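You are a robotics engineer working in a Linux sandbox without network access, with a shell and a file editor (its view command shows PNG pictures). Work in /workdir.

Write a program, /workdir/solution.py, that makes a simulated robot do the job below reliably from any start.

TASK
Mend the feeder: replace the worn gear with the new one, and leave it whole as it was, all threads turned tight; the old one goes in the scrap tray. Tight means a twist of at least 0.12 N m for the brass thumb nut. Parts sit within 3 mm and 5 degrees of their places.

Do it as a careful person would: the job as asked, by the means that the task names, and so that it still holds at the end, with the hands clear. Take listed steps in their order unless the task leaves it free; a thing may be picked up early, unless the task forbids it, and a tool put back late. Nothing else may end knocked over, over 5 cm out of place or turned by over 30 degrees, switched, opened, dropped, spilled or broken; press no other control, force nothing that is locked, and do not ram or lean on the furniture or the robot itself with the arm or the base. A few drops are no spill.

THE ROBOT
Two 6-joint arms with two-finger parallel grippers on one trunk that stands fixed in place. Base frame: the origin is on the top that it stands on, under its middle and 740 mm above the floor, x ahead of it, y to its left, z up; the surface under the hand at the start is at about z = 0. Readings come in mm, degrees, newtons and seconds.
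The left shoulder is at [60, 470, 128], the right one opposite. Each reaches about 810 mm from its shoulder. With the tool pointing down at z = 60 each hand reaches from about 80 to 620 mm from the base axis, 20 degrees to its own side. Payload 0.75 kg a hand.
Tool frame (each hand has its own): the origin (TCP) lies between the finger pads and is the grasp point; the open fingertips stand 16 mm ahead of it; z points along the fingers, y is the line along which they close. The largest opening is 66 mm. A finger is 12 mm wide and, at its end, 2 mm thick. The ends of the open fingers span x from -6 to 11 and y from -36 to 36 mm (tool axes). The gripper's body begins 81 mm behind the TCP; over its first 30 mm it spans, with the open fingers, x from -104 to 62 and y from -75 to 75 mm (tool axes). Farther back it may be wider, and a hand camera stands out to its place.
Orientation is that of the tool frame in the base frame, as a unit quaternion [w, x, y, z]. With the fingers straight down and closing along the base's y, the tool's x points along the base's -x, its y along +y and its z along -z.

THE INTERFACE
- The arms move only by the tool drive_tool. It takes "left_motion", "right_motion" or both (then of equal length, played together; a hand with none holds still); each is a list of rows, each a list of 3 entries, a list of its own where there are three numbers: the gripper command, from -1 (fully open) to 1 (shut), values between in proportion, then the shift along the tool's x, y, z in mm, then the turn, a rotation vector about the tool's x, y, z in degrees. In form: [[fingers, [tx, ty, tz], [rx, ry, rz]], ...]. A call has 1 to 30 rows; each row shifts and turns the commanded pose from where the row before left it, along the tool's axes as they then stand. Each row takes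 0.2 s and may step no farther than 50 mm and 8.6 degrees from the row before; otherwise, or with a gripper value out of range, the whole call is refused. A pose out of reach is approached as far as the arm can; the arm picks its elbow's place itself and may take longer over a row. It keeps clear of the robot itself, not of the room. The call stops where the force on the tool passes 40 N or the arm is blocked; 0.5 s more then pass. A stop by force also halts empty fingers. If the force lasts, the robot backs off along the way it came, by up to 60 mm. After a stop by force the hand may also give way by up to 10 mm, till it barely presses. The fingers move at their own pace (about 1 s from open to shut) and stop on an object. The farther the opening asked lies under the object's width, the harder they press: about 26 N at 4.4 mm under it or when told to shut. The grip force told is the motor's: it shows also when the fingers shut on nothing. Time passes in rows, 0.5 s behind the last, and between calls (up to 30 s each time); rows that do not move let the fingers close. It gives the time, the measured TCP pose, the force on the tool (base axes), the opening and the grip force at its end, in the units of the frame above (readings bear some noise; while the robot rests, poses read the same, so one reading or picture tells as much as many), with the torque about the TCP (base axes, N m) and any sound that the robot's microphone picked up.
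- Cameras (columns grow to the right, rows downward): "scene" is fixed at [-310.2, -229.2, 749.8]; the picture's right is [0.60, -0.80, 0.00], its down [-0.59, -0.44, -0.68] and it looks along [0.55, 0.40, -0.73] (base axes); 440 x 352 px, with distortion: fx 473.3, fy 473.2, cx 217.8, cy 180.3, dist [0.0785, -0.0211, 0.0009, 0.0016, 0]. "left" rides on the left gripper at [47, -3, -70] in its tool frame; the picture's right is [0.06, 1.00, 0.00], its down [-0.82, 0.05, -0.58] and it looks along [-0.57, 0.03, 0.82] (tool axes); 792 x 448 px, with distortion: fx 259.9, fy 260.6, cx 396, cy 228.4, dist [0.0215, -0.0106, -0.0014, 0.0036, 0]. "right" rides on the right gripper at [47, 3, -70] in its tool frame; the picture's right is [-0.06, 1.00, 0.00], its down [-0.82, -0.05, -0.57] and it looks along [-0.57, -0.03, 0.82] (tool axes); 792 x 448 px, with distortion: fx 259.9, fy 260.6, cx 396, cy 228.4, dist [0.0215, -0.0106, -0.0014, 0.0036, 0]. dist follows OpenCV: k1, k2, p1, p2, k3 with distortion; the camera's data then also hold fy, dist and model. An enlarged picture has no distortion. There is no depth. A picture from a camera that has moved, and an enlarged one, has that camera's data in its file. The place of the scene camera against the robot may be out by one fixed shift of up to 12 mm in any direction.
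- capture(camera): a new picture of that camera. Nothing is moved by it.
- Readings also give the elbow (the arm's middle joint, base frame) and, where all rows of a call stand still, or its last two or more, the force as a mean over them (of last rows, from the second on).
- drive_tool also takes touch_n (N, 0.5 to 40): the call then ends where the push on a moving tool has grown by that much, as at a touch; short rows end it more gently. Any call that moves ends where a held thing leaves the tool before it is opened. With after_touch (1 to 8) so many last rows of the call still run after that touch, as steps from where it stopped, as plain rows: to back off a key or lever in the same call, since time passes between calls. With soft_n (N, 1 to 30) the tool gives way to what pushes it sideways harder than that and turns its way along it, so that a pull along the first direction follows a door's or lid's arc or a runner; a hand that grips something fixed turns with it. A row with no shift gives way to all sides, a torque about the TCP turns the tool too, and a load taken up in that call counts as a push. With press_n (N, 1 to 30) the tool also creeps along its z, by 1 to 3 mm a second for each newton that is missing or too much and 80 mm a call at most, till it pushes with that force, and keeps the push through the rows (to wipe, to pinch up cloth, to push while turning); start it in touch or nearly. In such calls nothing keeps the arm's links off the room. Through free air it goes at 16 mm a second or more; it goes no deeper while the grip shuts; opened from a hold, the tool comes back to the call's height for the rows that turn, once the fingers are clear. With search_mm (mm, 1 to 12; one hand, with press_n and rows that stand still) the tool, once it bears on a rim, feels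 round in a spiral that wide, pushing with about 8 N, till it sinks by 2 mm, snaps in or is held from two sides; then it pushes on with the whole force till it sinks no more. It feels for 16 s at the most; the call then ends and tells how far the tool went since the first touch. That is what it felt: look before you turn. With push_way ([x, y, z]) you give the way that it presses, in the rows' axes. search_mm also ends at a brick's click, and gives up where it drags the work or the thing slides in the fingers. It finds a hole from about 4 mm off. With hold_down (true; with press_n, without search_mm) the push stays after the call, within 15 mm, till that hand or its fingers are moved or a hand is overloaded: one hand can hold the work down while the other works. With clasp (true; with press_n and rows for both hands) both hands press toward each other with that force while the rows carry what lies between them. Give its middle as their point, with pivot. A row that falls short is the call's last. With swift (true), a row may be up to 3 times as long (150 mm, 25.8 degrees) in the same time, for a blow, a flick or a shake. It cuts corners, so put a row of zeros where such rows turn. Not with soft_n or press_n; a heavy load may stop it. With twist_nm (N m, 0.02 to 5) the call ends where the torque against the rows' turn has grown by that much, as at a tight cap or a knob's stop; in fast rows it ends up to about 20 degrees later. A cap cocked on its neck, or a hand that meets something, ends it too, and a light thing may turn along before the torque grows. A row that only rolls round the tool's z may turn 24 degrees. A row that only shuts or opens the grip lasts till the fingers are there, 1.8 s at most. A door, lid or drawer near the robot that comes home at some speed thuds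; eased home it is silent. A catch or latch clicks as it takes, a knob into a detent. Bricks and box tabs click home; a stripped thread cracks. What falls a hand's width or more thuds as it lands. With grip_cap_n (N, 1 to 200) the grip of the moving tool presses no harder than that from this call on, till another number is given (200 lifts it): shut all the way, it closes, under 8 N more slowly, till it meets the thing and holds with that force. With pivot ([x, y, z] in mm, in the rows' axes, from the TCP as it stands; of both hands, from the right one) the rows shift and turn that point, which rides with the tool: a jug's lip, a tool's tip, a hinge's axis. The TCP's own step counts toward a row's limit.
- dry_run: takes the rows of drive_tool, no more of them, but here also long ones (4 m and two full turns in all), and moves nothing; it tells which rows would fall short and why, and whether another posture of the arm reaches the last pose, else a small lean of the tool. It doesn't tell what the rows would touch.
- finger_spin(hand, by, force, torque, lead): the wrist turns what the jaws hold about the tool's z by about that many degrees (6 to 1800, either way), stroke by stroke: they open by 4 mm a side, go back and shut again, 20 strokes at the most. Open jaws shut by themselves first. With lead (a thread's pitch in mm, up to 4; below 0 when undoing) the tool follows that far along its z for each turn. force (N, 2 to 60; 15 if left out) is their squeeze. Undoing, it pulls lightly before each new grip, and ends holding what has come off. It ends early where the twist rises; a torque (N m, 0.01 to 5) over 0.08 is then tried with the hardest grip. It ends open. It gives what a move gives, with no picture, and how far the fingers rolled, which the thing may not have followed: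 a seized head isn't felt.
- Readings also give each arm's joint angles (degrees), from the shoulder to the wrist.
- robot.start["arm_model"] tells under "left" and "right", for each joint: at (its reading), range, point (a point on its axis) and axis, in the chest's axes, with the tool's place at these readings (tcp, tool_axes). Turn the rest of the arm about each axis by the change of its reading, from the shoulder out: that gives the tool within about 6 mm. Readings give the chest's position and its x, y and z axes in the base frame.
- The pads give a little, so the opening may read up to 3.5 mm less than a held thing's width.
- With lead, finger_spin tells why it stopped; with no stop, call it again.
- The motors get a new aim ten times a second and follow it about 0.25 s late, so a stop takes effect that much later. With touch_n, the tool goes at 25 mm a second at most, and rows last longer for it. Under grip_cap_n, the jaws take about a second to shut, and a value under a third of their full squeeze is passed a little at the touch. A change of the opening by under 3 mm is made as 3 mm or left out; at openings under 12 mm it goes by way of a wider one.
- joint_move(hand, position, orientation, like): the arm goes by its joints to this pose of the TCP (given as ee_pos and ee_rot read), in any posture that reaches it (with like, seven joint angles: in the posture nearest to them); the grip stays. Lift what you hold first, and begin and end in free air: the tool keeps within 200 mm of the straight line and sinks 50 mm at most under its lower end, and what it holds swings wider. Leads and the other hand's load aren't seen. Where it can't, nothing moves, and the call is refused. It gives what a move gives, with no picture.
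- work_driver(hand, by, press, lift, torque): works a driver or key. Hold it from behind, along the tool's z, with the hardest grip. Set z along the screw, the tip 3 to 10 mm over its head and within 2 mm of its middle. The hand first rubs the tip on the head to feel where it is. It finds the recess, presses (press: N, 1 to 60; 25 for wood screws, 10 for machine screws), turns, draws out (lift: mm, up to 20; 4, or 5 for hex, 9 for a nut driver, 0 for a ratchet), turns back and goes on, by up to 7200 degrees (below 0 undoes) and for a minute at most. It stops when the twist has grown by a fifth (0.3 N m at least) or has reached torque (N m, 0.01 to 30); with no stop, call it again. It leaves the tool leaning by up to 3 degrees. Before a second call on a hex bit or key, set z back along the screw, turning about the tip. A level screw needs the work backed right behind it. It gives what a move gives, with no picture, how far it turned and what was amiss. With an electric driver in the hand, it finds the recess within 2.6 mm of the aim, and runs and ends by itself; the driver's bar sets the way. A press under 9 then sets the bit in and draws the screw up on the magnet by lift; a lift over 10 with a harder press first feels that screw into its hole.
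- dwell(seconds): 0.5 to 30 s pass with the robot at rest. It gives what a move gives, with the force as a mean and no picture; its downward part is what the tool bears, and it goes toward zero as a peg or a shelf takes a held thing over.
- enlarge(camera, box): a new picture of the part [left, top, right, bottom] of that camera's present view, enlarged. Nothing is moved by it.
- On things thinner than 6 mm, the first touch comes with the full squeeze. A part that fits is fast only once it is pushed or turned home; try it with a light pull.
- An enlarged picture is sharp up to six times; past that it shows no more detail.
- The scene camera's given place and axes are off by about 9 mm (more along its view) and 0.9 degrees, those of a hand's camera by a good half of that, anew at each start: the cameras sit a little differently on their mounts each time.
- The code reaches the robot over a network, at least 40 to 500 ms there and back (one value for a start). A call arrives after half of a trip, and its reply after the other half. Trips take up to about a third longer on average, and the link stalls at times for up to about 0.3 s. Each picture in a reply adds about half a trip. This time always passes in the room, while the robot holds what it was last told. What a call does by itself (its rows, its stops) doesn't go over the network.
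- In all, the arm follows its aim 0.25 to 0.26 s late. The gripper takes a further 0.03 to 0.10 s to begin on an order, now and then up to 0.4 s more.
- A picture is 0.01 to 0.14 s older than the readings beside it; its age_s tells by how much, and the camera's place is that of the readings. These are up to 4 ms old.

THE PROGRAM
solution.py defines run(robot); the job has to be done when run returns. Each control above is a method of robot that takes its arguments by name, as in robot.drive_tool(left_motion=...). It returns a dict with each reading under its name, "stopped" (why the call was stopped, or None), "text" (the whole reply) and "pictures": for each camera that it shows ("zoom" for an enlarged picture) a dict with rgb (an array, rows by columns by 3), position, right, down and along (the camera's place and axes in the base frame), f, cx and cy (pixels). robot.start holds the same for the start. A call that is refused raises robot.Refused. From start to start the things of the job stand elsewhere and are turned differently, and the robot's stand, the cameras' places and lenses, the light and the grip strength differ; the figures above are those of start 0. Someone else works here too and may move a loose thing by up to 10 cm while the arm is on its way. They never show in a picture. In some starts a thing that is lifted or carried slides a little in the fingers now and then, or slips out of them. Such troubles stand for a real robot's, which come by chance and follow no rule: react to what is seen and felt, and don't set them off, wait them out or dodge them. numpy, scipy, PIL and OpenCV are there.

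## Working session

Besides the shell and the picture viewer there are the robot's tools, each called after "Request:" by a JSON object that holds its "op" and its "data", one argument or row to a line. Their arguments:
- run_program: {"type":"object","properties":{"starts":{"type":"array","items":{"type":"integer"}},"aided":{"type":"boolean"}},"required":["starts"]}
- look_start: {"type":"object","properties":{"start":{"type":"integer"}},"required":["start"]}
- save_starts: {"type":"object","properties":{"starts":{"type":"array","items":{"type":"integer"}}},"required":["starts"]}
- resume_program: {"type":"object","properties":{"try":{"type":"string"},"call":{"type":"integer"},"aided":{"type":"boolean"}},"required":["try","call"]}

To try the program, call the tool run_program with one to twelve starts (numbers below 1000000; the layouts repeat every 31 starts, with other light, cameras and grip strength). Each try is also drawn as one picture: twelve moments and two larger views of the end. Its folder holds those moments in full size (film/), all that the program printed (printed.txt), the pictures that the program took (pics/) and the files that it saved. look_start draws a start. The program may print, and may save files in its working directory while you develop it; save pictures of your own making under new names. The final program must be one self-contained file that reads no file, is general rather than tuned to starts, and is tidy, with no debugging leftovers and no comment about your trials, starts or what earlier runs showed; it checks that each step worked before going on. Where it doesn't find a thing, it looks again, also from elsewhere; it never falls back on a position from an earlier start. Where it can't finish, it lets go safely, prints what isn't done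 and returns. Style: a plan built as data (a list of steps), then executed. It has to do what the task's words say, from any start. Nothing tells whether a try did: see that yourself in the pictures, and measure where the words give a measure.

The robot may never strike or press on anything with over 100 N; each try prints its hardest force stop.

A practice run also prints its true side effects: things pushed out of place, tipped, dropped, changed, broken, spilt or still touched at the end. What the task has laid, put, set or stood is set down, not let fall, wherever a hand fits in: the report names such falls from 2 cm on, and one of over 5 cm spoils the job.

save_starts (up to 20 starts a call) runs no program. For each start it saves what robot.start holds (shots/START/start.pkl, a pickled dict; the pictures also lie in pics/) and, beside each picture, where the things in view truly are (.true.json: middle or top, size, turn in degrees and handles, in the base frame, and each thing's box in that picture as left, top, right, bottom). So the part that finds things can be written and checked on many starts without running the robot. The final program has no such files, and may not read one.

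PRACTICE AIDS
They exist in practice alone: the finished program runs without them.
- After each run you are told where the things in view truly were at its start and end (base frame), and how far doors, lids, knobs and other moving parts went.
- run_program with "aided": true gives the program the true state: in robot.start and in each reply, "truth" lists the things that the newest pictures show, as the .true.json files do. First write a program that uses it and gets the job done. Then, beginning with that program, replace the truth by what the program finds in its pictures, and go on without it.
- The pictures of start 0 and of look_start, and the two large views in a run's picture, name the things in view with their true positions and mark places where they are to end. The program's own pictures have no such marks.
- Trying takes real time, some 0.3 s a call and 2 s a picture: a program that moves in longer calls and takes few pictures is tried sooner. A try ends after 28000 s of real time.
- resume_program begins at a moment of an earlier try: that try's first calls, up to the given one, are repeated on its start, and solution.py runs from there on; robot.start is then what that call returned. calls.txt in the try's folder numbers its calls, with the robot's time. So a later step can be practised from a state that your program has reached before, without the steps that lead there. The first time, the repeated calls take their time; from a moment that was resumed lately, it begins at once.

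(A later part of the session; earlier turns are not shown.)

```bash
cd /workdir && cat src/c_view.py src/d_arm.py
```

```text
# ---------------------------------------------------------------- fitting shapes to pictures

def tone(rgb):
    """Brightness and two colour contrasts, whose differences hardly depend on the light."""
    log = np.log(np.asarray(rgb, np.float32) + 14)
    return np.stack([log.mean(-1) * 0.6, log[..., 0] - log[..., 1], log[..., 1] - log[..., 2]], -1)


def expected_steps():
    """For each inner and outer material, the ways in which the tone may step across their edge."""
    steps = np.zeros((len(MATERIALS), len(MATERIALS), 4, 3), np.float32)
    for i, inner in enumerate(COLOURS.values()):
        for k, outer in enumerate(COLOURS.values()):
            ways = [unit(tone(b) - tone(a)) for a in inner for b in outer] if i != k else [(1, 0, 0), (-1, 0, 0)]
            steps[i, k] = (ways * 4)[:4]
    return steps


STEPS = expected_steps()


class View:
    """A picture without distortion. Poses of things in it are given in the camera's frame."""

    def __init__(self, picture):
        self.rgb = picture["rgb"]
        self.f, self.centre = picture["f"], np.array([picture["cx"], picture["cy"]])
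        if picture.get("dist") is not None:
            cx, cy = self.centre
            lens = np.array([[self.f, 0, cx], [0, picture["fy"], cy], [0, 0, 1]])
            ideal = np.array([[self.f, 0, cx], [0, self.f, cy], [0, 0, 1]])
            self.rgb = cv2.undistort(self.rgb, lens, np.array(picture["dist"], float), None, ideal)
        axes = np.array([picture["right"], picture["down"], picture["along"]]).T
        self.pose = frame(picture["position"], Rotation.from_matrix(axes).as_matrix())
        self.size = np.array(self.rgb.shape[1::-1])
        self.smooth = cv2.GaussianBlur(self.rgb.astype(np.float32), (0, 0), 0.9)
        self.coarse = {}

    def project(self, points):
        return self.f * points[..., :2] / np.maximum(points[..., 2:], 1.0) + self.centre

    def rays(self, pixels):
        flat = (np.asarray(pixels, float) - self.centre) / self.f
        return np.concatenate([flat, np.ones_like(flat[..., :1])], -1)

    def inside(self, pixels, margin=0):
        return ((pixels >= margin) & (pixels <= self.size - 1 - margin)).all(-1)

    def colours(self, pixels):
        pixels = np.asarray(pixels, np.float32)
        return cv2.remap(self.smooth, pixels[..., 0], pixels[..., 1], cv2.INTER_LINEAR, None, cv2.BORDER_REPLICATE)

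    def cast(self, pixels, things):
        """Depth and material of what the (shape, pose) pairs show at these pixels."""
        rays = self.rays(pixels)
        depth, material = np.full(len(rays), np.inf), np.zeros(len(rays), int)
        for shape, pose in things:
            d, m = shape.hit(inv(pose)[:3, 3], rays @ pose[:3, :3])
            material[d < depth] = m[d < depth]
            depth = np.minimum(d, depth)
        return depth, material

    def outline(self, shape, pose, others=()):
        """The shape's edge points that should show, each with its normal, tone steps and weight."""
        sight = unit(inv(pose)[:3, 3] - shape.points)
        facing0, facing1 = (sight * shape.n0).sum(1), (sight * shape.n1).sum(1)
        contour = (facing0 * facing1 < 0) & (shape.kind != 2)
        crease = (shape.kind == 1) & (facing0 > 0.1) & (facing1 > 0.1)
        keep = np.flatnonzero(contour | crease | ((shape.kind == 2) & (facing1 > 0.3)))
        outward = unit(np.cross(shape.tangents[keep], sight[keep]))
        away = shape.n0[keep] + contour[keep, None] * shape.n1[keep]
        outward *= np.sign((outward * away).sum(1))[:, None]
        points = shape.points[keep] + outward * shape.rounding[keep, None]
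        seen = apply(pose, points)
        pixels = self.project(seen)
        ahead = unit(self.project(apply(pose, points + 0.1 * shape.tangents[keep])) - pixels)
        normals = ahead[:, ::-1] * [1, -1]
        normals *= np.sign(((self.project(apply(pose, points + 0.1 * outward)) - pixels) * normals).sum(1))[:, None]
        gap = np.maximum(2.5, 0.45 * self.f / seen[:, 2:] * (0.8 + shape.rounding[keep, None] / 2))
        depth, material = self.cast(np.vstack([pixels - gap * normals, pixels + gap * normals]),
                                    [(shape, pose), *others])
        (inner_depth, outer_depth), (inner, outer) = np.split(depth, 2), np.split(material, 2)
        own, line = shape.material[keep], contour[keep]
        good = self.inside(pixels, 5) & (seen[:, 2] > 10) & (inner == own) & (inner_depth > seen[:, 2] - 6)
        good &= np.where(line, (outer != own) & (outer_depth > seen[:, 2] - 0.5), outer == own)
        outer = np.where(shape.kind[keep] == 2, MATERIALS.index("hole"), outer)
        slant = np.sqrt(1 - (shape.tangents[keep] * sight[keep]).sum(1) ** 2)
        weights = shape.weight[keep] * slant * np.where(crease[keep], 0.5, 1.0)
        return points[good], normals[good], STEPS[own[good], outer[good]], weights[good], keep[good]

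    def find_edges(self, pixels, normals, steps, reach):
        """Offset along each normal of the likeliest edge within reach, and how clear it is (0 to 1)."""
        n = int(np.ceil(reach)) + 4
        offsets = np.arange(-n, n + 1)
        line = pixels[:, None] + offsets[None, :, None] * normals[:, None]
        side = 1.5 * (normals[:, ::-1] * [1, -1])[:, None]
        profile = (self.colours(line - side) + self.colours(line) + self.colours(line + side)) / 3
        tones = tone(profile)
        change = tones[:, 2:] - tones[:, :-2]
        size = np.linalg.norm(change, axis=-1) + 1e-6
        along = np.einsum("nkc,nwc->nkw", change, steps).max(-1).clip(0)
        score = along * along / size
        peak = np.zeros(score.shape, bool)
        peak[:, 3:-3] = ((score >= np.roll(score, 1, 1)) & (score >= np.roll(score, -1, 1)))[:, 3:-3]
        merit = peak * score / (score + 0.12) * np.exp(-0.5 * (offsets[1:-1] / reach) ** 2)
        rows, best = np.arange(len(pixels)), merit.argmax(1).clip(3, 2 * n - 5)
        window = profile[rows[:, None], best[:, None] + np.arange(-2, 5)]
        rise = np.einsum("nkc,nc->nk", np.diff(window, axis=1), unit(window[:, 5] - window[:, 1])).clip(0)
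        rise = (rise - 0.3 * rise.max(1, keepdims=True)).clip(0) + 1e-6
        found = offsets[best + 1] + rise @ np.arange(-2.5, 3) / rise.sum(1)
        return found, (peak[rows, best] * (score[rows, best] - 0.015) / 0.05).clip(0, 1)

    def fit(self, shape, pose, spread, others=(), reaches=(12, 8, 5, 3, 2.5), prior=None, about=np.eye(4)):
        """Refine a pose to the edges; spread says how far off it may be along and about the axes of "about".

        Returns the pose, the share of the outline that lies on edges, and the pose's covariance."""
        prior = pose if prior is None else prior
        carry = np.kron(np.eye(2), about[:3, :3].T)
        carry[:3, 3:] = np.radians(about[:3, :3].T @ np.cross(np.eye(3), about[:3, 3]).T)
        stiffness = carry.T @ np.diag(1 / np.asarray(spread, float) ** 2) @ carry
        share, information = 0.0, stiffness
        for reach in reaches:
            points, normals, steps, weights, _ = self.outline(shape, pose, others)
            if len(points) < 8:
                return pose, 0.0, np.linalg.inv(stiffness)
            pixels = self.project(apply(pose, points))
            found, clear = self.find_edges(pixels, normals, steps, reach)
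            targets = pixels + found[:, None] * normals
            for width in np.geomspace(reach * 0.6, max(0.7, reach * 0.2), 5):
                seen = apply(pose, points)
                misses = ((targets - self.project(seen)) * normals).sum(1)
                pull = np.c_[normals, -(normals * seen[:, :2]).sum(1) / seen[:, 2]] * self.f / seen[:, 2:]
                pull = pull @ pose[:3, :3]
                jacobian = np.c_[pull, np.radians(np.cross(points, pull))]
                trust = weights * clear / (1 + (misses / width) ** 2) ** 2 / (2.5 * width) ** 2
                information = jacobian.T @ (jacobian * trust[:, None]) + stiffness
                gradient = jacobian.T @ (trust * misses) + stiffness @ twist(inv(pose) @ prior)
                pose = pose @ untwist(np.linalg.solve(information, gradient))
            share = float((weights * (clear > 0.3) * (np.abs(misses) < 1.5)).sum() / weights.sum())
        return pose, share, np.linalg.inv(information)

    def edge_map(self, cell, sector, ways):
        """On a coarse grid, how clearly the tone steps in one of these ways towards one of 16 directions."""
        if cell not in self.coarse:
            tones = cv2.GaussianBlur(tone(self.smooth), (0, 0), 0.6 * cell)[::cell, ::cell]
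            self.coarse[cell] = np.gradient(tones, axis=(1, 0))
        key = cell, sector, ways.tobytes()
        if key not in self.coarse:
            dx, dy = self.coarse[cell]
            c, s = np.float32([np.cos(sector * np.pi / 8), np.sin(sector * np.pi / 8)])
            across, lengthwise = ((c * dx + s * dy) @ ways.T).max(-1), np.linalg.norm(c * dy - s * dx, axis=-1)
            self.coarse[key] = ((across - 0.7 * lengthwise) / 0.1).clip(0, 1)
        return self.coarse[key]

    def sweep(self, shape, poses, reach, others=(), cell=3):
        """Try each pose at all shifts in the picture up to reach; gives (score, pose), best first."""
        n, results = int(reach / cell) + 1, []
        for pose in poses:
            points, normals, steps, weights, _ = self.outline(shape, pose, others)
            if len(points) < 8:
                continue
            stride = max(1, len(points) // 150)
            cells = np.round(self.project(apply(pose, points)) / cell).astype(int)
            sectors = np.round(np.arctan2(normals[:, 1], normals[:, 0]) * 8 / np.pi).astype(int) % 16
            votes = np.zeros((2 * n + 1, 2 * n + 1), np.float32)
            for (u, v), sector, ways, weight in zip(*(a[::stride] for a in (cells, sectors, steps, weights))):
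                window = self.edge_map(cell, sector, ways)[max(0, v - n):v + n + 1, max(0, u - n):u + n + 1]
                top, left = max(0, n - v), max(0, n - u)
                votes[top:top + window.shape[0], left:left + window.shape[1]] += weight * window
            v, u = np.unravel_index(votes.argmax(), votes.shape)
            middle = apply(pose, points).mean(0)
            moved = self.rays(self.project(middle) + cell * (np.array([u, v]) - n)) * middle[2]
            results.append((votes[v, u] / weights[::stride].sum(), shift(*(moved - middle)) @ pose))
        return sorted(results, key=lambda r: -r[0])

    def locate(self, shape, guesses, slack, spread, others=(), about=np.eye(4), keep=2):
        """The best fit from guesses that may be off by slack (mm) across the line of sight."""
        scale = self.f / max(30, apply(guesses[0], shape.middle)[2])
        cell = int(np.clip(scale * shape.size / 70, 2, 6))
        starts = [pose for _, pose in self.sweep(shape, guesses, slack * scale, others, cell)[:keep]]
        reaches = [*np.geomspace(4 * cell, 3, 4), 2.5]
        fits = [self.fit(shape, pose, spread, others, reaches, about=about) for pose in starts or guesses[:1]]
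        return max(fits, key=lambda fit: fit[1])


# ---------------------------------------------------------------- one arm

JOINTS = [0, 1, 3, 4, 5, 6]          # the readings list a seventh joint that does not move
WIDEST = 66.0
FINGERTIP = 16.1
FULL_GRIP = 200


class Trouble(Exception):
    """A step did not work out."""


class Lost(Trouble):
    """A thing is not where it was thought to be."""

    def __init__(self, thing, how="is not to be seen"):
        super().__init__(f"the {thing.name} {how}")
        self.thing = thing


class Arm:
    """Kinematics and closed-loop motion. Poses are the tool's true ones, as far as the camera has told."""

    def __init__(self, robot, side):
        self.robot, self.side = robot, side
        self.sign = 1 if side == "left" else -1
        model = robot.start["arm_model"][side]
        self.zero, self.limits, self.pivots, self.axes = (
            np.array(model[key], float)[JOINTS] for key in ("at", "range", "point", "axis"))
        self.axes = unit(self.axes)
        self.limits = self.limits + [4, -4]
        self.limits[2, 0] += 24                                          # the elbow stays bent
        self.chest = shift(*robot.start["chest position"])
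        tool = Rotation.from_matrix(np.array(model["tool_axes"]).T).as_matrix()
        self.tool = frame(robot.start[side + "_ee_pos"] - self.chest[:3, 3], tool)
        self.shoulder = apply(self.chest, self.pivots[1])
        self.lens = View(robot.start["pictures"][side])
        self.camera = inv(self.chest @ self.tool) @ self.lens.pose       # in the tool's frame
        self.bias = np.zeros(6)                                          # true minus read joint angles
        self.bias_spread = np.array([1.0, 1.0, 1.5, 2.5, 2.5, 1.5])
        self.friction = np.array([0.1, 0.6, 0.4, 0.15, 0.15, 0.15])      # half width of the dead band at 400 mm
        self.slack = np.zeros(6)                                         # where the aim lies in that band
        self.asked, self.held, self.table_tint = WIDEST, None, np.zeros(2)
        self.read(robot.start)
        self.aim = self.joints.copy()

    def forward(self, joints):
        """The tool's pose at these joint angles, and its motion (mm, degrees) per degree of each."""
        T, axes, pivots = self.chest, [], []
        turns = Rotation.from_rotvec(self.axes * (joints - self.zero)[:, None], degrees=True).as_matrix()
        for axis, pivot, R in zip(self.axes, self.pivots, turns):
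            axes.append(T[:3, :3] @ axis)
            pivots.append(apply(T, pivot))
            T = T @ frame(pivot - R @ pivot, R)
        T, axes = T @ self.tool, np.array(axes)
        return T, np.vstack([np.radians(np.cross(axes, T[:3, 3] - pivots)).T, axes.T])

    @staticmethod
    def gap(goal, pose):
        return np.r_[goal[:3, 3] - pose[:3, 3], rotvec(goal @ inv(pose))]

    def inverse(self, goal, joints):
        """Joint angles near the given ones that reach the goal, or None."""
        for _ in range(30):
            pose, jacobian = self.forward(joints)
            step = np.linalg.lstsq(jacobian, self.gap(goal, pose), rcond=None)[0]
            joints = joints + step * min(1, 25 / (np.abs(step[:5]).max() + 1e-9))
            if np.abs(step).max() < 1e-2:
                return joints
        return None

    def posture(self, goal):
        """Joint angles within their ranges that reach the goal with the elbow up, or None."""
        way = goal[:3, 3] - self.shoulder
        joints = np.array([np.degrees(np.arctan2(-self.sign * way[1], way[0])), 15, 85, 0, 80, 0])
        joints[5] = -self.sign * heading(inv(self.forward(joints)[0]) @ goal)
        joints = self.inverse(goal, joints)
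        if joints is None:
            return None
        joints[5] = wrap(joints[5])
        inside = (joints - self.bias > self.limits[:, 0]) & (joints - self.bias < self.limits[:, 1])
        return joints if inside.all() else None

    def read(self, reply):
        w, x, y, z = reply[self.side + "_ee_rot"]
        told = frame(reply[self.side + "_ee_pos"], Rotation.from_quat([x, y, z, w]).as_matrix())
        joints = np.array(reply[self.side + "_joint angles"])[JOINTS]
        pose, jacobian = self.forward(joints)
        self.joints = joints + np.linalg.lstsq(np.vstack([jacobian, np.eye(6)]),
                                               np.r_[self.gap(told, pose), np.zeros(6)], rcond=None)[0]
        self.opening = reply[self.side + "_grip_width"]
        self.push = reply[self.side + "_force"][2]
        self.torque = told[:3, 2] @ reply[self.side + "_wrist_torque"]

    @property
    def pose(self):
        return self.forward(self.joints + self.bias)[0]

    @property
    def eye(self):
        return self.pose @ self.camera

    @property
    def load(self):
        """The shoulder's friction grows with the arm's extension."""
        return np.array([1, norm(self.pose[:2, 3] - self.shoulder[:2]) / 400, 1, 1, 1, 1])

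    @property
    def play(self):
        return self.friction * self.load

    def above(self, goal, height):
        """The goal raised by that height, or by as much of it as the arm reaches."""
        while height > 0 and self.posture(shift(z=height) @ goal) is None:
            height -= 5
        return shift(z=max(0, height)) @ goal

    def send(self, steps, aim, **options):
        """Play rows that end at this aim. Returns why the robot stopped early, if it did."""
        rows = [[1 - 2 * self.asked / WIDEST, step[:3], step[3:]] for step in np.round(steps, 4).tolist()]
        joints = self.joints
        reply = self.robot.drive_tool(**{self.side + "_motion": rows}, **options)
        self.read(reply)
        self.slack = np.clip(self.slack + (aim - self.aim) - (self.joints - joints), -self.play, self.play)
        self.aim = aim.copy()
        if reply["stopped"]:
            DEBUG("    STOPPED", reply["stopped"], self.pose[:3, 3])
            self.aim, self.slack = self.joints.copy(), np.zeros(6)
        if self.held and self.opening < self.held.pinch - 3:
            thing, self.held = self.held, None
            thing.put(None, thing.pose)
            raise Lost(thing, "slipped out of the fingers")
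        return reply["stopped"]

    def drive(self, aims, **options):
        """Play joint aims, one a row where a row can go that far."""
        path, steps = [self.aim], []
        for aim in aims:
            last = path[-1]
            whole = twist(inv(self.forward(last)[0]) @ self.forward(aim)[0])
            count = int(max(norm(whole[:3]) / 48, norm(whole[3:]) / 8.3)) + 1
            path += [last + (aim - last) * (k + 1) / count for k in range(count)]
        poses = [self.forward(aim)[0] for aim in path]
        steps = [twist(inv(a) @ b) for a, b in zip(poses, poses[1:])]
        for first in range(0, len(steps), 30):
            stopped = self.send(steps[first:first + 30], path[min(first + 30, len(steps))], **options)
            if stopped:
                return stopped
        return None

    def follow(self, path, **options):
        """Drive along read joint angles; each aim leads its joint by the friction's dead band."""
        aims, slack, previous, play = [], self.slack, self.joints, self.play
        for joints in path:
            change = joints - previous
            slack = slack + (np.sign(change) * play - slack) * (np.abs(change) / 0.12).clip(0, 1)
            aims.append(joints + (self.aim - self.joints) + (slack - self.slack))
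            previous = joints
        return self.drive(aims, **options)

    def line(self, goals, speed):
        """Read joint angles along straight ways through the goals, at up to speed mm a row."""
        joints, path = self.joints + self.bias, []
        for goal in goals:
            begin, final = self.forward(joints)[0], self.inverse(goal, joints)
            if final is None:
                raise Trouble("a place is out of reach")
            way, spin = goal[:3, 3] - begin[:3, 3], rotvec(inv(begin) @ goal)
            if abs(final[5]) > 180:
                spin = spin - 360 * unit(spin)
            count = int(np.ceil(max(norm(way) / speed, norm(spin) / 7.5, 1)))
            for k in np.arange(1, count + 1) / count:
                joints = self.inverse(shift(*(k * way)) @ begin @ turn(*(k * spin)), joints)
                if joints is None:
                    raise Trouble("a place is out of reach")
                path.append(joints - self.bias)
        return path

    def move(self, *goals, speed=30.0):
        if self.follow(self.line(goals, speed)):
            raise Trouble(f"the {self.side} arm met something on its way")

    def rise(self, height, speed=6.0):
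        self.move(shift(z=height) @ self.pose, speed=speed)

    def nod(self, depth):
        """Sink by the shoulder alone, which leaves the sticking joints of the wrist at rest."""
        drop = -self.forward(self.joints + self.bias)[1][2, 1]
        return self.follow([self.joints + [0, depth / drop, 0, 0, 0, 0]])

    def lower(self, depth, force=5.0, step=2.0):
        """Go down by that depth, or until something bears the hand with that force. True at a touch."""
        floor, free, short = self.pose[2, 3] - depth, None, 0.0
        while self.pose[2, 3] > floor:
            height = self.pose[2, 3]
            if self.nod(step) if depth < 12 else self.follow(self.line([shift(z=-step) @ self.pose], step)):
                return True
            sunk = height - self.pose[2, 3]
            short = max(0.0, short + step - sunk) if sunk < step / 2 else 0.0
            free = min(self.push, 6.0) if free is None else free
            DEBUG("    lower", self.pose[:3, 3], self.push)
            if (short > 0 and self.push > max(free, 2.0) + force) or self.push > free + 3 * force or short > 14:
                return True
        return False

    def ease(self):
        """Take back the push that lies beyond the joints' friction."""
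        jacobian = self.forward(self.aim)[1]
        back = np.clip((self.push - 4) / 3, 0, 5)
        self.drive([self.aim + np.linalg.lstsq(jacobian, [0, 0, back, 0, 0, 0], rcond=None)[0]])

    def settle(self, goal, point=(0, 0, 12), across=0.8, along=2.0, tilt=1.0, tries=10):
        """Nudge the tool until its point is at the goal's; small errors are left to the light joints."""
        start = self.aim - self.joints
        for attempt in range(tries + 1):
            pose, jacobian = self.forward(self.joints + self.bias)
            miss = self.gap(goal @ shift(*point), pose @ shift(*point))
            good = norm(miss[:2]) < across and abs(miss[2]) < along and norm(miss[3:]) < tilt
            blocked = (np.abs(self.aim - self.joints - start) > 2 * self.play + 1.0).any()
            if good or blocked or attempt == tries:
                DEBUG("    settle", attempt, "blocked" * int(blocked), miss) if not good else 0
                return miss
            jacobian[:3] += np.radians(np.cross(jacobian[3:].T, pose[:3, :3] @ point)).T
            care = np.array([4 / across, 4 / across, 1.5 / along, 1 / tilt, 1 / tilt, 2 / tilt])
            effort = np.diag([0.5, 4, 2, 1, 0.5, 0.5])
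            for frozen in ([1, 2], [1], []):
                free = [j for j in range(6) if j not in frozen]
                step = np.zeros(6)
                step[free] = np.linalg.lstsq(np.vstack([jacobian * care[:, None], 0.3 * effort])[:, free],
                                             np.r_[miss * care, np.zeros(6)], rcond=None)[0]
                left = miss - jacobian @ step
                if abs(left[2]) < 0.8 * along and norm(left[3:]) < 0.7 * tilt:
                    break
            self.follow([self.joints + step] * 2)

    def roll(self, degrees, step=24.0, **options):
        """Turn the wrist alone, clockwise as seen from behind the tool."""
        count = int(np.ceil(abs(degrees) / step))
        for rows in np.array_split(np.full(count, degrees / count), (count + 29) // 30):
            aim = self.aim - [0, 0, 0, 0, 0, self.sign * rows.sum()]
            stopped = self.send([[0, 0, 0, 0, 0, angle] for angle in rows], aim, **options)
            if stopped:
                return stopped
        return None

    def grip(self, opening, force=FULL_GRIP):
        """Open or shut the fingers and wait until they stand still."""
        self.asked, self.held = opening, None
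        self.drive([self.aim], grip_cap_n=force)

    def measure_friction(self):
        """Rock the joints to and fro in free air to find their dead bands."""
        middle, swing, lags = self.aim.copy(), np.array([1.0, 2.0, -2.0, 1.5, 1.5, 1.5]), []
        for way in (1, -1, 1, -1, 1):
            self.drive([self.aim + (middle + way * swing - self.aim) * k / 3 for k in (1, 2, 3, 3)])
            lags.append(way * np.sign(swing) * (self.aim - self.joints))
        self.friction = np.clip(0.9 * np.mean(lags[1:], 0) / self.load, 0.05, [0.3, 1.0, 0.9, 0.4, 0.4, 0.3])
        self.slack = np.sign(swing) * self.play
        DEBUG("friction", self.friction)
```

```bash
cd /workdir && cat src/e_see.py src/f_bench.py
```

```text
# ---------------------------------------------------------------- the things and where they are

class Thing:
    """A thing rides on the feeder, on an arm or on nothing; local is its pose on that."""

    def __init__(self, name, shape, colour=None, period=360, seat=None, grip=None, pinch=0.0, peg=0.0):
        self.name, self.shape, self.colour = name, shape, colour
        self.period = period            # it looks the same after this turn; 0 if it is round
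        self.seat = seat                # its place in the feeder
        self.grip = grip                # the tool's pose on it
        self.pinch = pinch              # the opening that is read when it is held
        self.peg = peg                  # height over its seat at which it meets its peg
        self.middle = shape.middle
        self.radius = np.linalg.norm((shape.corners - self.middle)[:, :2], axis=1).max()
        self.on, self.local = None, None
        self.failed_grips = []          # headings at which the hand has missed it
        self.farther = 0.0              # how much farther from the camera it is in the hand than it looks

    @property
    def pose(self):
        return self.local if self.on is None else self.on.pose @ self.local

    @property
    def centre(self):
        return self.pose @ shift(*self.middle)

    def put(self, on, pose):
        self.on, self.local = on, pose if on is None else inv(on.pose) @ pose


def make_things():
    gear = dict(period=0, seat=shift(z=58), grip=shift(z=21.5) @ turn(z=90) @ DOWN, pinch=14.7, peg=14.1)
    nut = dict(period=0, grip=shift(z=23) @ DOWN, pinch=23.3, peg=6.4)
    return [Thing("feeder", FEEDER, "teal"),
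            Thing("scrap tray", TRAY, "red", 180),
            Thing("new gear", gear_shape("brass"), **gear),
            Thing("worn gear", gear_shape("worn"), **gear),
            Thing("lever", LEVER, "orange", 360, shift(20, 19, 58), shift(0, -2.5, 29) @ turn(z=90) @ DOWN, 11.1, 19.3),
            Thing("cover", COVER, None, 180, shift(z=80), shift(z=25.5) @ DOWN, 12.8, 12.4),
            Thing("first nut", NUT, seat=shift(35, 0, 86), **nut),
            Thing("second nut", NUT, seat=shift(-35, 0, 86), **nut)]


class Shot:
    """An enlarged picture with the posture from which it was taken."""

    def __init__(self, arm, box):
        self.arm, self.joints, self.fingers = arm, arm.joints, finger_shape(round(arm.opening * 2) / 2)
        self.view = View(arm.robot.enlarge(camera=arm.side, box=box)["pictures"]["zoom"])

    @classmethod
    def of(cls, arm, points, margin):
        """A shot that shows these points of the base frame with a margin (mm) round them."""
        lens, seen = arm.lens, apply(inv(arm.eye), points)
        pixels, rim = lens.project(seen), margin * lens.f / max(30, seen[:, 2].mean())
        low, high = np.clip(pixels.min(0) - rim, 0, lens.size), np.clip(pixels.max(0) + rim, 0, lens.size)
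        half = lens.size / 2 * np.clip(((high - low) / lens.size).max(), 1 / 6, 0.98)
        middle = np.clip((low + high) / 2, half, lens.size - half)
        return cls(arm, np.r_[middle - half, middle + half].round().astype(int).tolist())

    @property
    def eye(self):
        return self.arm.forward(self.joints + self.arm.bias)[0] @ self.arm.camera

    def ground(self, pixels, z):
        """Where the rays through these pixels come down to the height z."""
        eye = self.eye
        rays = self.view.rays(pixels) @ eye[:3, :3].T
        return eye[:3, 3] + rays * (z - eye[2, 3]) / rays[..., 2:]

    def table_tint(self):
        """Colour contrasts of the bare table, which is the commonest pale thing in an overview."""
        tones = tone(self.view.smooth[::4, ::4]).reshape(-1, 3)
        pale = (tones[:, 0] > 0.6 * np.log(75)) & (tones[:, 1:].sum(1) < 0.12) & (tones[:, 1] > -0.4)
        return np.median(tones[pale, 1:], 0) if pale.any() else np.zeros(2)

    def spots(self, thing):
        """Places at which something of about the thing's colour or size stands out."""
        view = self.view
        scale = view.f / self.eye[2, 3] / 4
        small = cv2.resize(view.rgb, None, fx=0.25, fy=0.25, interpolation=cv2.INTER_AREA)
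        if thing.colour:
            tints = tone(small)[..., 1:] - self.table_tint()
            wanted = tone(COLOURS[thing.colour][0])[1:]
            strength = (np.linalg.norm(tints, axis=-1) > 0.4 * norm(wanted)) & (unit(tints) @ unit(wanted) > 0.93)
        else:
            calm = cv2.medianBlur(small, int(scale * 20) * 2 + 1)
            strength = (np.linalg.norm(tone(small) - tone(calm), axis=-1) / 0.25).clip(0, 1)
        strength = cv2.GaussianBlur(strength.astype(np.float32), (0, 0), 0.45 * thing.radius * scale)
        reach = int(0.7 * thing.radius * scale) * 2 + 1
        rows, columns = np.nonzero((strength >= cv2.dilate(strength, np.ones((reach, reach)))) & (strength > 0.1))
        pixels = np.c_[columns, rows][np.argsort(-strength[rows, columns])] * 4 + 1.5
        return self.ground(pixels, thing.middle[2])


class Chart:
    """Where the table top has been seen bare."""
    CELL = 4.0

    def __init__(self):
        x, y = np.meshgrid(np.arange(-60, 380, self.CELL), np.arange(-480, 481, self.CELL), indexing="ij")
        self.points = np.stack([x, y, 0 * x], -1)
        self.bare = np.zeros(x.shape, bool)

    def note(self, shot, things):
        view = shot.view
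        seen = apply(inv(shot.eye), self.points)
        pixels = view.project(seen)
        shown = view.inside(pixels, 2) & (seen[..., 2] > 10)
        for nudge in 8 * circle(1, n=4):
            shown[shown] = np.isinf(view.cast(pixels[shown] + nudge, things)[0])
        if not shown.any():
            return
        tones = tone(view.colours(pixels))
        step = np.linalg.norm(cv2.morphologyEx(tones, cv2.MORPH_GRADIENT, np.ones((2, 2))), axis=-1)
        bare = (np.linalg.norm(tones[..., 1:] - shot.arm.table_tint, axis=-1) < 0.2) & (step < 0.09)
        self.bare[shown] = bare[shown]

    def cells(self, points):
        index = np.round((points[..., :2] - self.points[0, 0, :2]) / self.CELL).astype(int)
        return tuple(np.moveaxis(index.clip(0, np.array(self.bare.shape) - 1), -1, 0))

    def room(self, taken):
        """For each cell, how far the bare table reaches round it, short of the taken points."""
        bare = np.pad(self.bare[1:-1, 1:-1], 1).astype(np.uint8)
        bare[self.cells(taken)] = 0
        return cv2.distanceTransform(bare, cv2.DIST_L2, 5) * self.CELL

    def front(self, y, least):
        """The x at which the bare table ends ahead, at each y."""
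        x = self.points[:, 0, 0]
        ends = x[(~self.bare & (x >= least)[:, None] | (x == x[-1])[:, None]).argmax(0)]
        return np.interp(y, self.points[0, :, 1], ends)


def sharpen(view, shape, fit, spread, others, about):
    """A nut is found by its round outline, and then measured by its flutes."""
    if shape is not NUT:
        return fit
    fits = [view.fit(FLUTED_NUT, fit[0] @ turn(z=angle), [*spread[:5], 4], others, (5, 3, 2.5), about=about)
            for angle in (-5, 0, 5)]
    return max([fit] + fits, key=lambda fit: fit[1])


def recede(seen, thing, distance):
    """A pose in a camera's frame, moved away along the line of sight to the thing's top."""
    return shift(*(distance * unit(apply(seen, thing.middle * [1, 1, 2])))) @ seen


def calibrate_camera(arm):
    """Find where the camera sits on the hand from the outline of the open fingers."""
    given = inv(arm.camera)
    shot = Shot.of(arm, apply(arm.pose, [[0, -45, 16], [0, 45, 16], [0, 0, -20]]), 11)
    guesses = shot.view.sweep(shot.fingers, [shift(z=d) @ given for d in range(-21, 22, 3)], 150)[:5]
    tool, share, _ = max((shot.view.fit(shot.fingers, guess, [8, 8, 8, 0.3, 0.3, 0.3], prior=given)
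                          for _, guess in guesses), key=lambda fit: fit[1])
    DEBUG("calib", share, twist(inv(tool) @ given), KEEP(shot, None, None))
    if share > 0.6:
        arm.camera = inv(tool)
    return share > 0.85


def learn_bias(arm, seen, covariance):
    """A thing that stands level on the table tells how the joints' readings are off."""
    pose = arm.eye @ seen
    tool, jacobian = arm.forward(arm.joints + arm.bias)
    jacobian[:3] += np.radians(np.cross(jacobian[3:].T, pose[:3, 3] - tool[:3, 3])).T
    miss, rows = Arm.gap(level(pose, 0), pose)[2:5], jacobian[2:5]
    axes = np.kron(np.eye(2), pose[:3, :3])
    noise = (axes @ covariance @ axes.T)[2:5, 2:5]
    spread = np.diag(arm.bias_spread ** 2)
    arm.bias = arm.bias + spread @ rows.T @ np.linalg.solve(rows @ spread @ rows.T + noise, miss)
    arm.bias_spread = np.maximum(0.5 * arm.bias_spread, [0.3, 0.3, 0.4, 0.5, 0.5, 0.3])


# ---------------------------------------------------------------- getting about and looking

def rim(x0, x1, y0, y1, z):
    """Points round a level rectangle."""
    corners = oblong(x0, x1, y0, y1)
    points = np.vstack([np.linspace(a, b, int(norm(b - a) / 15) + 2) for a, b in zip(corners, np.roll(corners, 1, 0))])
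    return np.c_[points, np.full(len(points), z)]


HAND = np.vstack([rim(-35, 35, -75, 75, -81), rim(-104, 62, -25, 25, -81), rim(35, 62, -21, 21, -60),
                  rim(-19, 17, -38, 38, -30)])
TRAVEL = 165.0                      # height of the TCP on its ways
OVERVIEW = 300.0
OVERVIEW_PLACES = [(30, 250), (190, 290), (150, 100)]
SLOPE = 0.36                        # how far a standing leaflet leans back for each mm of height


class Bench:
    """Both arms, the things on the table, and the ways between them."""

    def __init__(self, robot):
        self.arms = [Arm(robot, side) for side in ("left", "right")]
        self.things = {thing.name: thing for thing in make_things()}
        self.feeder, self.tray = self.things["feeder"], self.things["scrap tray"]
        for thing in self.things.values():
            if thing.seat is not None and thing.name != "new gear":
                thing.on, thing.local = self.feeder, thing.seat
        self.chart, self.shots, self.assemblies = Chart(), [], {}

    def placed(self):
        return [t for t in self.things.values() if t.local is not None and (t.on is not self.feeder or self.found)]

    @property
    def found(self):
        return self.feeder.local is not None

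    # ---- ways

    def clearance(self, tool):
        """How far the hand's body stays from the table, the mast, the arms' bases, the feeder and the leaflet."""
        x, y, z = apply(tool, HAND).T
        posts = [(0, 0, 22, 1000), (0, 0, 52, 70)]
        posts += [(*arm.shoulder[:2], radius, top) for arm in self.arms for radius, top in ((125, 45), (80, 200))]
        gaps = [z + 15, x + SLOPE * z + 60]
        if self.found:
            gaps.append(self.chart.front(y, self.feeder.pose[0, 3] + 85) + SLOPE * z - x)
            if tool[2, 3] < 60:
                posts.append((*self.feeder.pose[:2, 3], 55, 100))
        gaps += [np.maximum(np.hypot(x - px, y - py) - radius, z - top) for px, py, radius, top in posts]
        return float(np.min(gaps))

    def cost(self, arm, tool):
        """How awkward a pose is for an arm; infinite if it cannot come down to it from above."""
        joints = arm.posture(tool)
        if joints is None or arm.posture(shift(z=max(0, 140 - tool[2, 3])) @ tool) is None:
            return np.inf
        return 3 * max(0, 22 - self.clearance(tool)) + 0.05 * abs(joints[5]) + max(0, abs(joints[5]) - 150)

    def travel(self, arm, goal):
        """Up, across round the mast, and down to the goal; the other arm makes way first."""
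        for other in self.arms:
            if other is not arm and other.sign * other.pose[1, 3] < 370:
                self.go_home(other)
        self.cross(arm, goal)

    def cross(self, arm, goal):
        first, last = (arm.above(T, TRAVEL - T[2, 3]) for T in (arm.pose, goal))
        middle = (first[:3, 3] + last[:3, 3]) / 2
        routes = [[first, last, goal]]
        for out in (170, 220):
            via = np.r_[max(middle[0], out), arm.sign * max(arm.sign * middle[1], 60), middle[2]]
            routes.append([first, frame(via, first[:3, :3]), frame(via, last[:3, :3]), last, goal])
        best = -np.inf, None
        for route in routes:
            try:
                path = arm.line(route, 35)
            except Trouble:
                continue
            x, y, _ = np.vstack([apply(arm.forward(joints + arm.bias)[0], HAND) for joints in path]).T
            gap = np.hypot(x, y).min() - 22
            best = max(best, (min(gap, 12) - 0.01 * len(path), route), key=lambda option: option[0])
        if best[1] is None:
            raise Trouble("a place is out of reach")
        arm.move(*best[1], speed=35)

    def go_home(self, arm):
        self.cross(arm, shift(200, 400 * arm.sign, OVERVIEW) @ DOWN)

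    def unfold(self, arm):
        """Rise over the leaflet, leaning the tool outward where the reach is short, and go home."""
        pose = arm.pose
        outward = unit(np.cross(pose[:3, 3] - arm.shoulder, [0, 0, 1]))
        raised = [shift(*pose[:2, 3], max(pose[2, 3], OVERVIEW)) @ turn(*(outward * angle)) @ frame(rot=pose[:3, :3])
                  for angle in range(0, 60, 5)]
        arm.move(next((goal for goal in raised if arm.posture(goal) is not None), pose))
        arm.move(shift(200, 400 * arm.sign, OVERVIEW) @ DOWN)

    def watch(self, arm, point, height):
        """Go where the hand's camera sees this point from that much above it."""
        options = []
        for yaw in range(0, 360, 30):
            for back in (0.2, 0.35, 0.5, 0.7):
                tool = shift(*point) @ turn(z=yaw) @ shift(-back * (height + 70) + 47, 0, height) @ DOWN
                options.append((self.cost(arm, tool) + 40 * back, tool))
        cost, tool = min(options, key=lambda option: option[0])
        if np.isfinite(cost):
            self.travel(arm, tool)
        return np.isfinite(cost)

    def nearest_arm(self, pose):
        return min(self.arms, key=lambda arm: norm(pose[:2, 3] - arm.shoulder[:2]))

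    # ---- looking

    def assembly(self):
        """The feeder with the parts that are on it, as one shape."""
        parts = tuple(thing for thing in self.things.values() if thing.on is self.feeder)
        if parts not in self.assemblies:
            self.assemblies[parts] = joined([(FEEDER, np.eye(4))] + [(part.shape, part.seat) for part in parts])
        return self.assemblies[parts]

    def scenery(self, shot, leave_out=()):
        """The fingers and the known things as (shape, pose) in a shot's frame."""
        world, tool = inv(shot.eye), inv(shot.arm.camera)
        return [(shot.fingers, tool)] + [(thing.shape, (tool @ thing.local) if thing.on is shot.arm else world @ thing.pose)
                                         for thing in self.placed() if thing not in leave_out
                                         and (thing.on not in self.arms or thing.on is shot.arm)]

    def look_at_feeder(self, arm, slack=0.0):
        """Measure where the feeder stands; it may be off by slack (mm)."""
        feeder = self.feeder
        shot = Shot.of(arm, apply(feeder.pose, FEEDER.corners), slack + 3)
        seen = prior = inv(arm.eye) @ level(feeder.pose, 0)
        if slack:
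            parts = [thing for thing in self.things.values() if thing.on is feeder]
            guesses = [seen @ turn(z=angle) for angle in np.linspace(-0.4, 0.4, 5) * slack]
            seen = prior = shot.view.locate(self.assembly(), guesses, slack, [10, 10, 10, 3, 3, 8],
                                            self.scenery(shot, [feeder, *parts]), shift(z=60))[0]
            feeder_was, feeder.local = feeder.local, arm.eye @ seen
        seen, share, covariance = shot.view.fit(FEEDER, seen, [5, 5, 3, 1.5, 1.5, 3], self.scenery(shot, [feeder]),
                                                (12, 8, 5, 3, 2.5), prior, shift(z=60))
        DEBUG("  feeder", slack, share, twist(inv(feeder.pose) @ arm.eye @ seen), "at", (arm.eye @ seen)[:3, 3], KEEP(shot, feeder, seen))
        if share < 0.45:
            if not slack:
                return self.look_at_feeder(arm, 20)
            feeder.local = feeder_was
            raise Lost(feeder)
        learn_bias(arm, seen, covariance)
        feeder.local = arm.eye @ seen
        return shot

    def look_at(self, arm, thing, slack, shot=None):
        """Measure where a thing stands; it may be off by slack (mm)."""
        if thing is self.feeder:
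            return self.look_at_feeder(arm, slack)
        shot = shot or Shot.of(arm, apply(thing.pose, thing.shape.corners), slack + 3)
        angles = np.linspace(-0.5, 0.5, 5) * slack if thing.period else [0]
        guesses = [inv(arm.eye) @ thing.pose @ turn(z=angle) for angle in angles]
        terms = [5, 5, 5, 1, 1, 5], self.scenery(shot, [thing, self.tray]), shift(*thing.middle)
        seen, share, _ = sharpen(shot.view, thing.shape, shot.view.locate(thing.shape, guesses, slack, *terms), *terms)
        DEBUG("  " + thing.name, slack, share, twist(inv(thing.pose) @ arm.eye @ seen), "at", (arm.eye @ seen)[:3, 3], KEEP(shot, thing, seen))
        if share < (0.6 if slack > 10 else 0.4):
            raise Lost(thing)
        if not thing.period:
            seen = seen @ turn(z=-heading(inv(guesses[0]) @ seen))
        thing.put(thing.on, arm.eye @ seen)
        return shot

    def look_in_hand(self, arm):
        """Measure how the held thing sits between the fingers."""
        thing = arm.held
        shot = Shot.of(arm, apply(thing.pose, thing.shape.corners), 6)
        pads = inv(thing.local) @ shift(z=12)
        guess, spread, others = inv(arm.camera) @ thing.local, [2, 0.4, 2, 0.7, 3, 0.7], self.scenery(shot, [thing])
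        guess = recede(guess, thing, -thing.farther)
        fit = shot.view.fit(thing.shape, guess, spread, others, (20, 12, 8, 5, 3, 2.5), about=pads)
        if fit[1] < 0.7:
            guesses = [guess @ pads @ turn(y=angle) @ inv(pads) for angle in range(-20, 21, 5)]
            fit = max(fit, shot.view.locate(thing.shape, guesses, 6, spread, others, pads), key=lambda fit: fit[1])
        seen, share, _ = sharpen(shot.view, thing.shape, fit, spread, others, pads)
        if not thing.period:
            seen = seen @ turn(z=-heading(inv(guess) @ seen))
        seen = recede(seen, thing, thing.farther)
        DEBUG("  in hand", thing.name, share, twist(shift(z=-12) @ arm.camera @ seen @ pads), KEEP(shot, thing, seen))
        if share > 0.35:
            thing.local = arm.camera @ seen
        return share > 0.35

    def overlook(self, offset=(0, 0)):
        """Take pictures of the whole work area from above."""
        self.shots = []
        for arm in self.arms:
            for x, y in np.add(OVERVIEW_PLACES, offset):
                self.travel(arm, shift(x, y * arm.sign, OVERVIEW) @ DOWN)
                self.shots.append(Shot(arm, [198, 0, 594, 224]))
                DEBUG("  overview", KEEP(self.shots[-1], None, None))
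            arm.table_tint = np.median([shot.table_tint() for shot in self.shots if shot.arm is arm], 0)

    def sightings(self, thing):
        """Poses in which the overview pictures may show a thing, the likeliest first."""
        shape = self.assembly() if thing is self.feeder else thing.shape
        known = [other for other in self.placed() if other not in (thing, self.tray)]
        found = []
        for shot in self.shots:
            others = self.scenery(shot, [thing, self.tray] + [t for t in self.things.values() if t.on is thing])
            eye = shot.eye[:3, 3]
            for spot in shot.spots(thing)[:3 if thing.colour else 20]:
                hidden = any(norm(np.cross(other.centre[:3, 3] - eye, unit(spot - eye))) < min(other.radius + 6, 30)
                             for other in known)
                if (hidden and thing.seat is not None) or not (-90 < spot[0] < 420 and abs(spot[1]) < 480):
                    continue
                guesses = [inv(shot.eye) @ shift(*spot) @ turn(z=yaw) @ shift(*-thing.middle)
                           for yaw in range(0, thing.period or 1, 15)]
                seen, share, _ = shot.view.locate(shape, guesses, 0.7 * thing.radius + 4, [10, 10, 10, 3, 3, 8],
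                                                  others, shift(*thing.middle), keep=1)
                shown = shot.view.inside(shot.view.project(apply(seen, shape.corners))).mean()
                found.append((share * shown ** 0.5, shot.eye @ seen))
        poses = []
        for score, pose in sorted(found, key=lambda sighting: -sighting[0]):
            if score > 0.55 and all(apart(pose, better) > 25 or thing.period for better in poses):
                DEBUG("  sighting", thing.name, score, pose[:3, 3], heading(pose))
                poses.append(pose)
        return poses[:4]

    def confirm(self, thing, pose):
        """Go and look closely whether the thing stands about there."""
        thing.put(None, level(pose, 0 if thing.seat is None else 4))
        arm = self.nearest_arm(pose)
        try:
            if not self.watch(arm, thing.centre[:3, 3], 150):
                return False
            self.look_at(arm, thing, 30)
        except Lost:
            return False
        return True

    def on_its_peg(self, thing):
        """Go and look whether a part that was last known over its peg is on it."""
        if thing.seat is None or thing.local is None or apart(thing.pose, self.feeder.pose @ thing.seat) > 12:
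            return False
        arm, seat = self.nearest_arm(thing.pose), self.feeder.pose @ thing.seat
        thing.on, thing.local = None, None
        if not self.watch(arm, seat[:3, 3], 90):
            return False
        self.look_at_feeder(arm, 25)
        thing.on, thing.local = self.feeder, thing.seat
        try:
            self.look_at(arm, thing, 12)
        except Lost:
            return False
        return apart(thing.local, thing.seat) < 4

    def find(self, thing, fresh=True):
        """Look for a thing all over the work area, and again from other places."""
        if self.on_its_peg(thing):
            return
        for offset in ((0, 0), (40, -40), (-30, 40)):
            thing.on, thing.local = None, None
            if fresh or any(offset):
                self.overlook(offset)
            if any(self.confirm(thing, pose) for pose in self.sightings(thing)):
                return self.redraw_chart(self.shots)
        thing.local = None
        raise Trouble(f"the {thing.name} cannot be found")

    def redraw_chart(self, shots):
        for shot in shots:
            self.chart.note(shot, self.scenery(shot))

    def room_for(self, thing, poses):
        """For each pose on the table, how far the bare top reaches round the held thing and the open fingers."""
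        taken = [apply(other.pose, np.vstack([other.shape.points[::7], other.middle + np.c_[circle(24), np.zeros(32)]]))
                 for other in self.placed() if other.on is None]
        footprint = np.vstack([thing.shape.points[::7], apply(inv(thing.local), rim(-9, 9, -24, 24, 0))])
        points = footprint @ poses[:, :3, :3].transpose(0, 2, 1) + poses[:, None, :3, 3]
        return self.chart.room(np.vstack(taken))[self.chart.cells(points)].min(1)

    def free_place(self, thing, arms):
        """A bare place on the table for the held thing, where all these arms reach it."""
        grid = [point for point in self.chart.points[::3, ::3].reshape(-1, 3)
                if all(190 < norm(point[:2] - arm.shoulder[:2]) < 545 for arm in arms)]
        poses = np.array([frame(point, spin[:3, :3]) for spin in (turn(z=yaw) for yaw in range(0, 360, 30)) for point in grid])
        gaps = self.room_for(thing, poses)
        poses, gaps = poses[gaps > 5], gaps[gaps > 5]
        awkward = 2 * (20 - gaps).clip(0) + 0.04 * np.linalg.norm(poses[:, :3, 3] - self.feeder.pose[:3, 3], axis=1)
        least, best = np.inf, None
        for index in np.argsort(awkward):
            tool = poses[index] @ inv(thing.local)
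            if awkward[index] < least and self.clearance(tool) > 5:
                cost = awkward[index] + self.cost(thing.on, tool)
                least, best = (cost, poses[index]) if cost < least else (least, best)
        if best is None:
            raise Trouble(f"there is no free place for the {thing.name}")
        DEBUG("  place", thing.name, least, best[:2, 3], heading(best))
        return best
```

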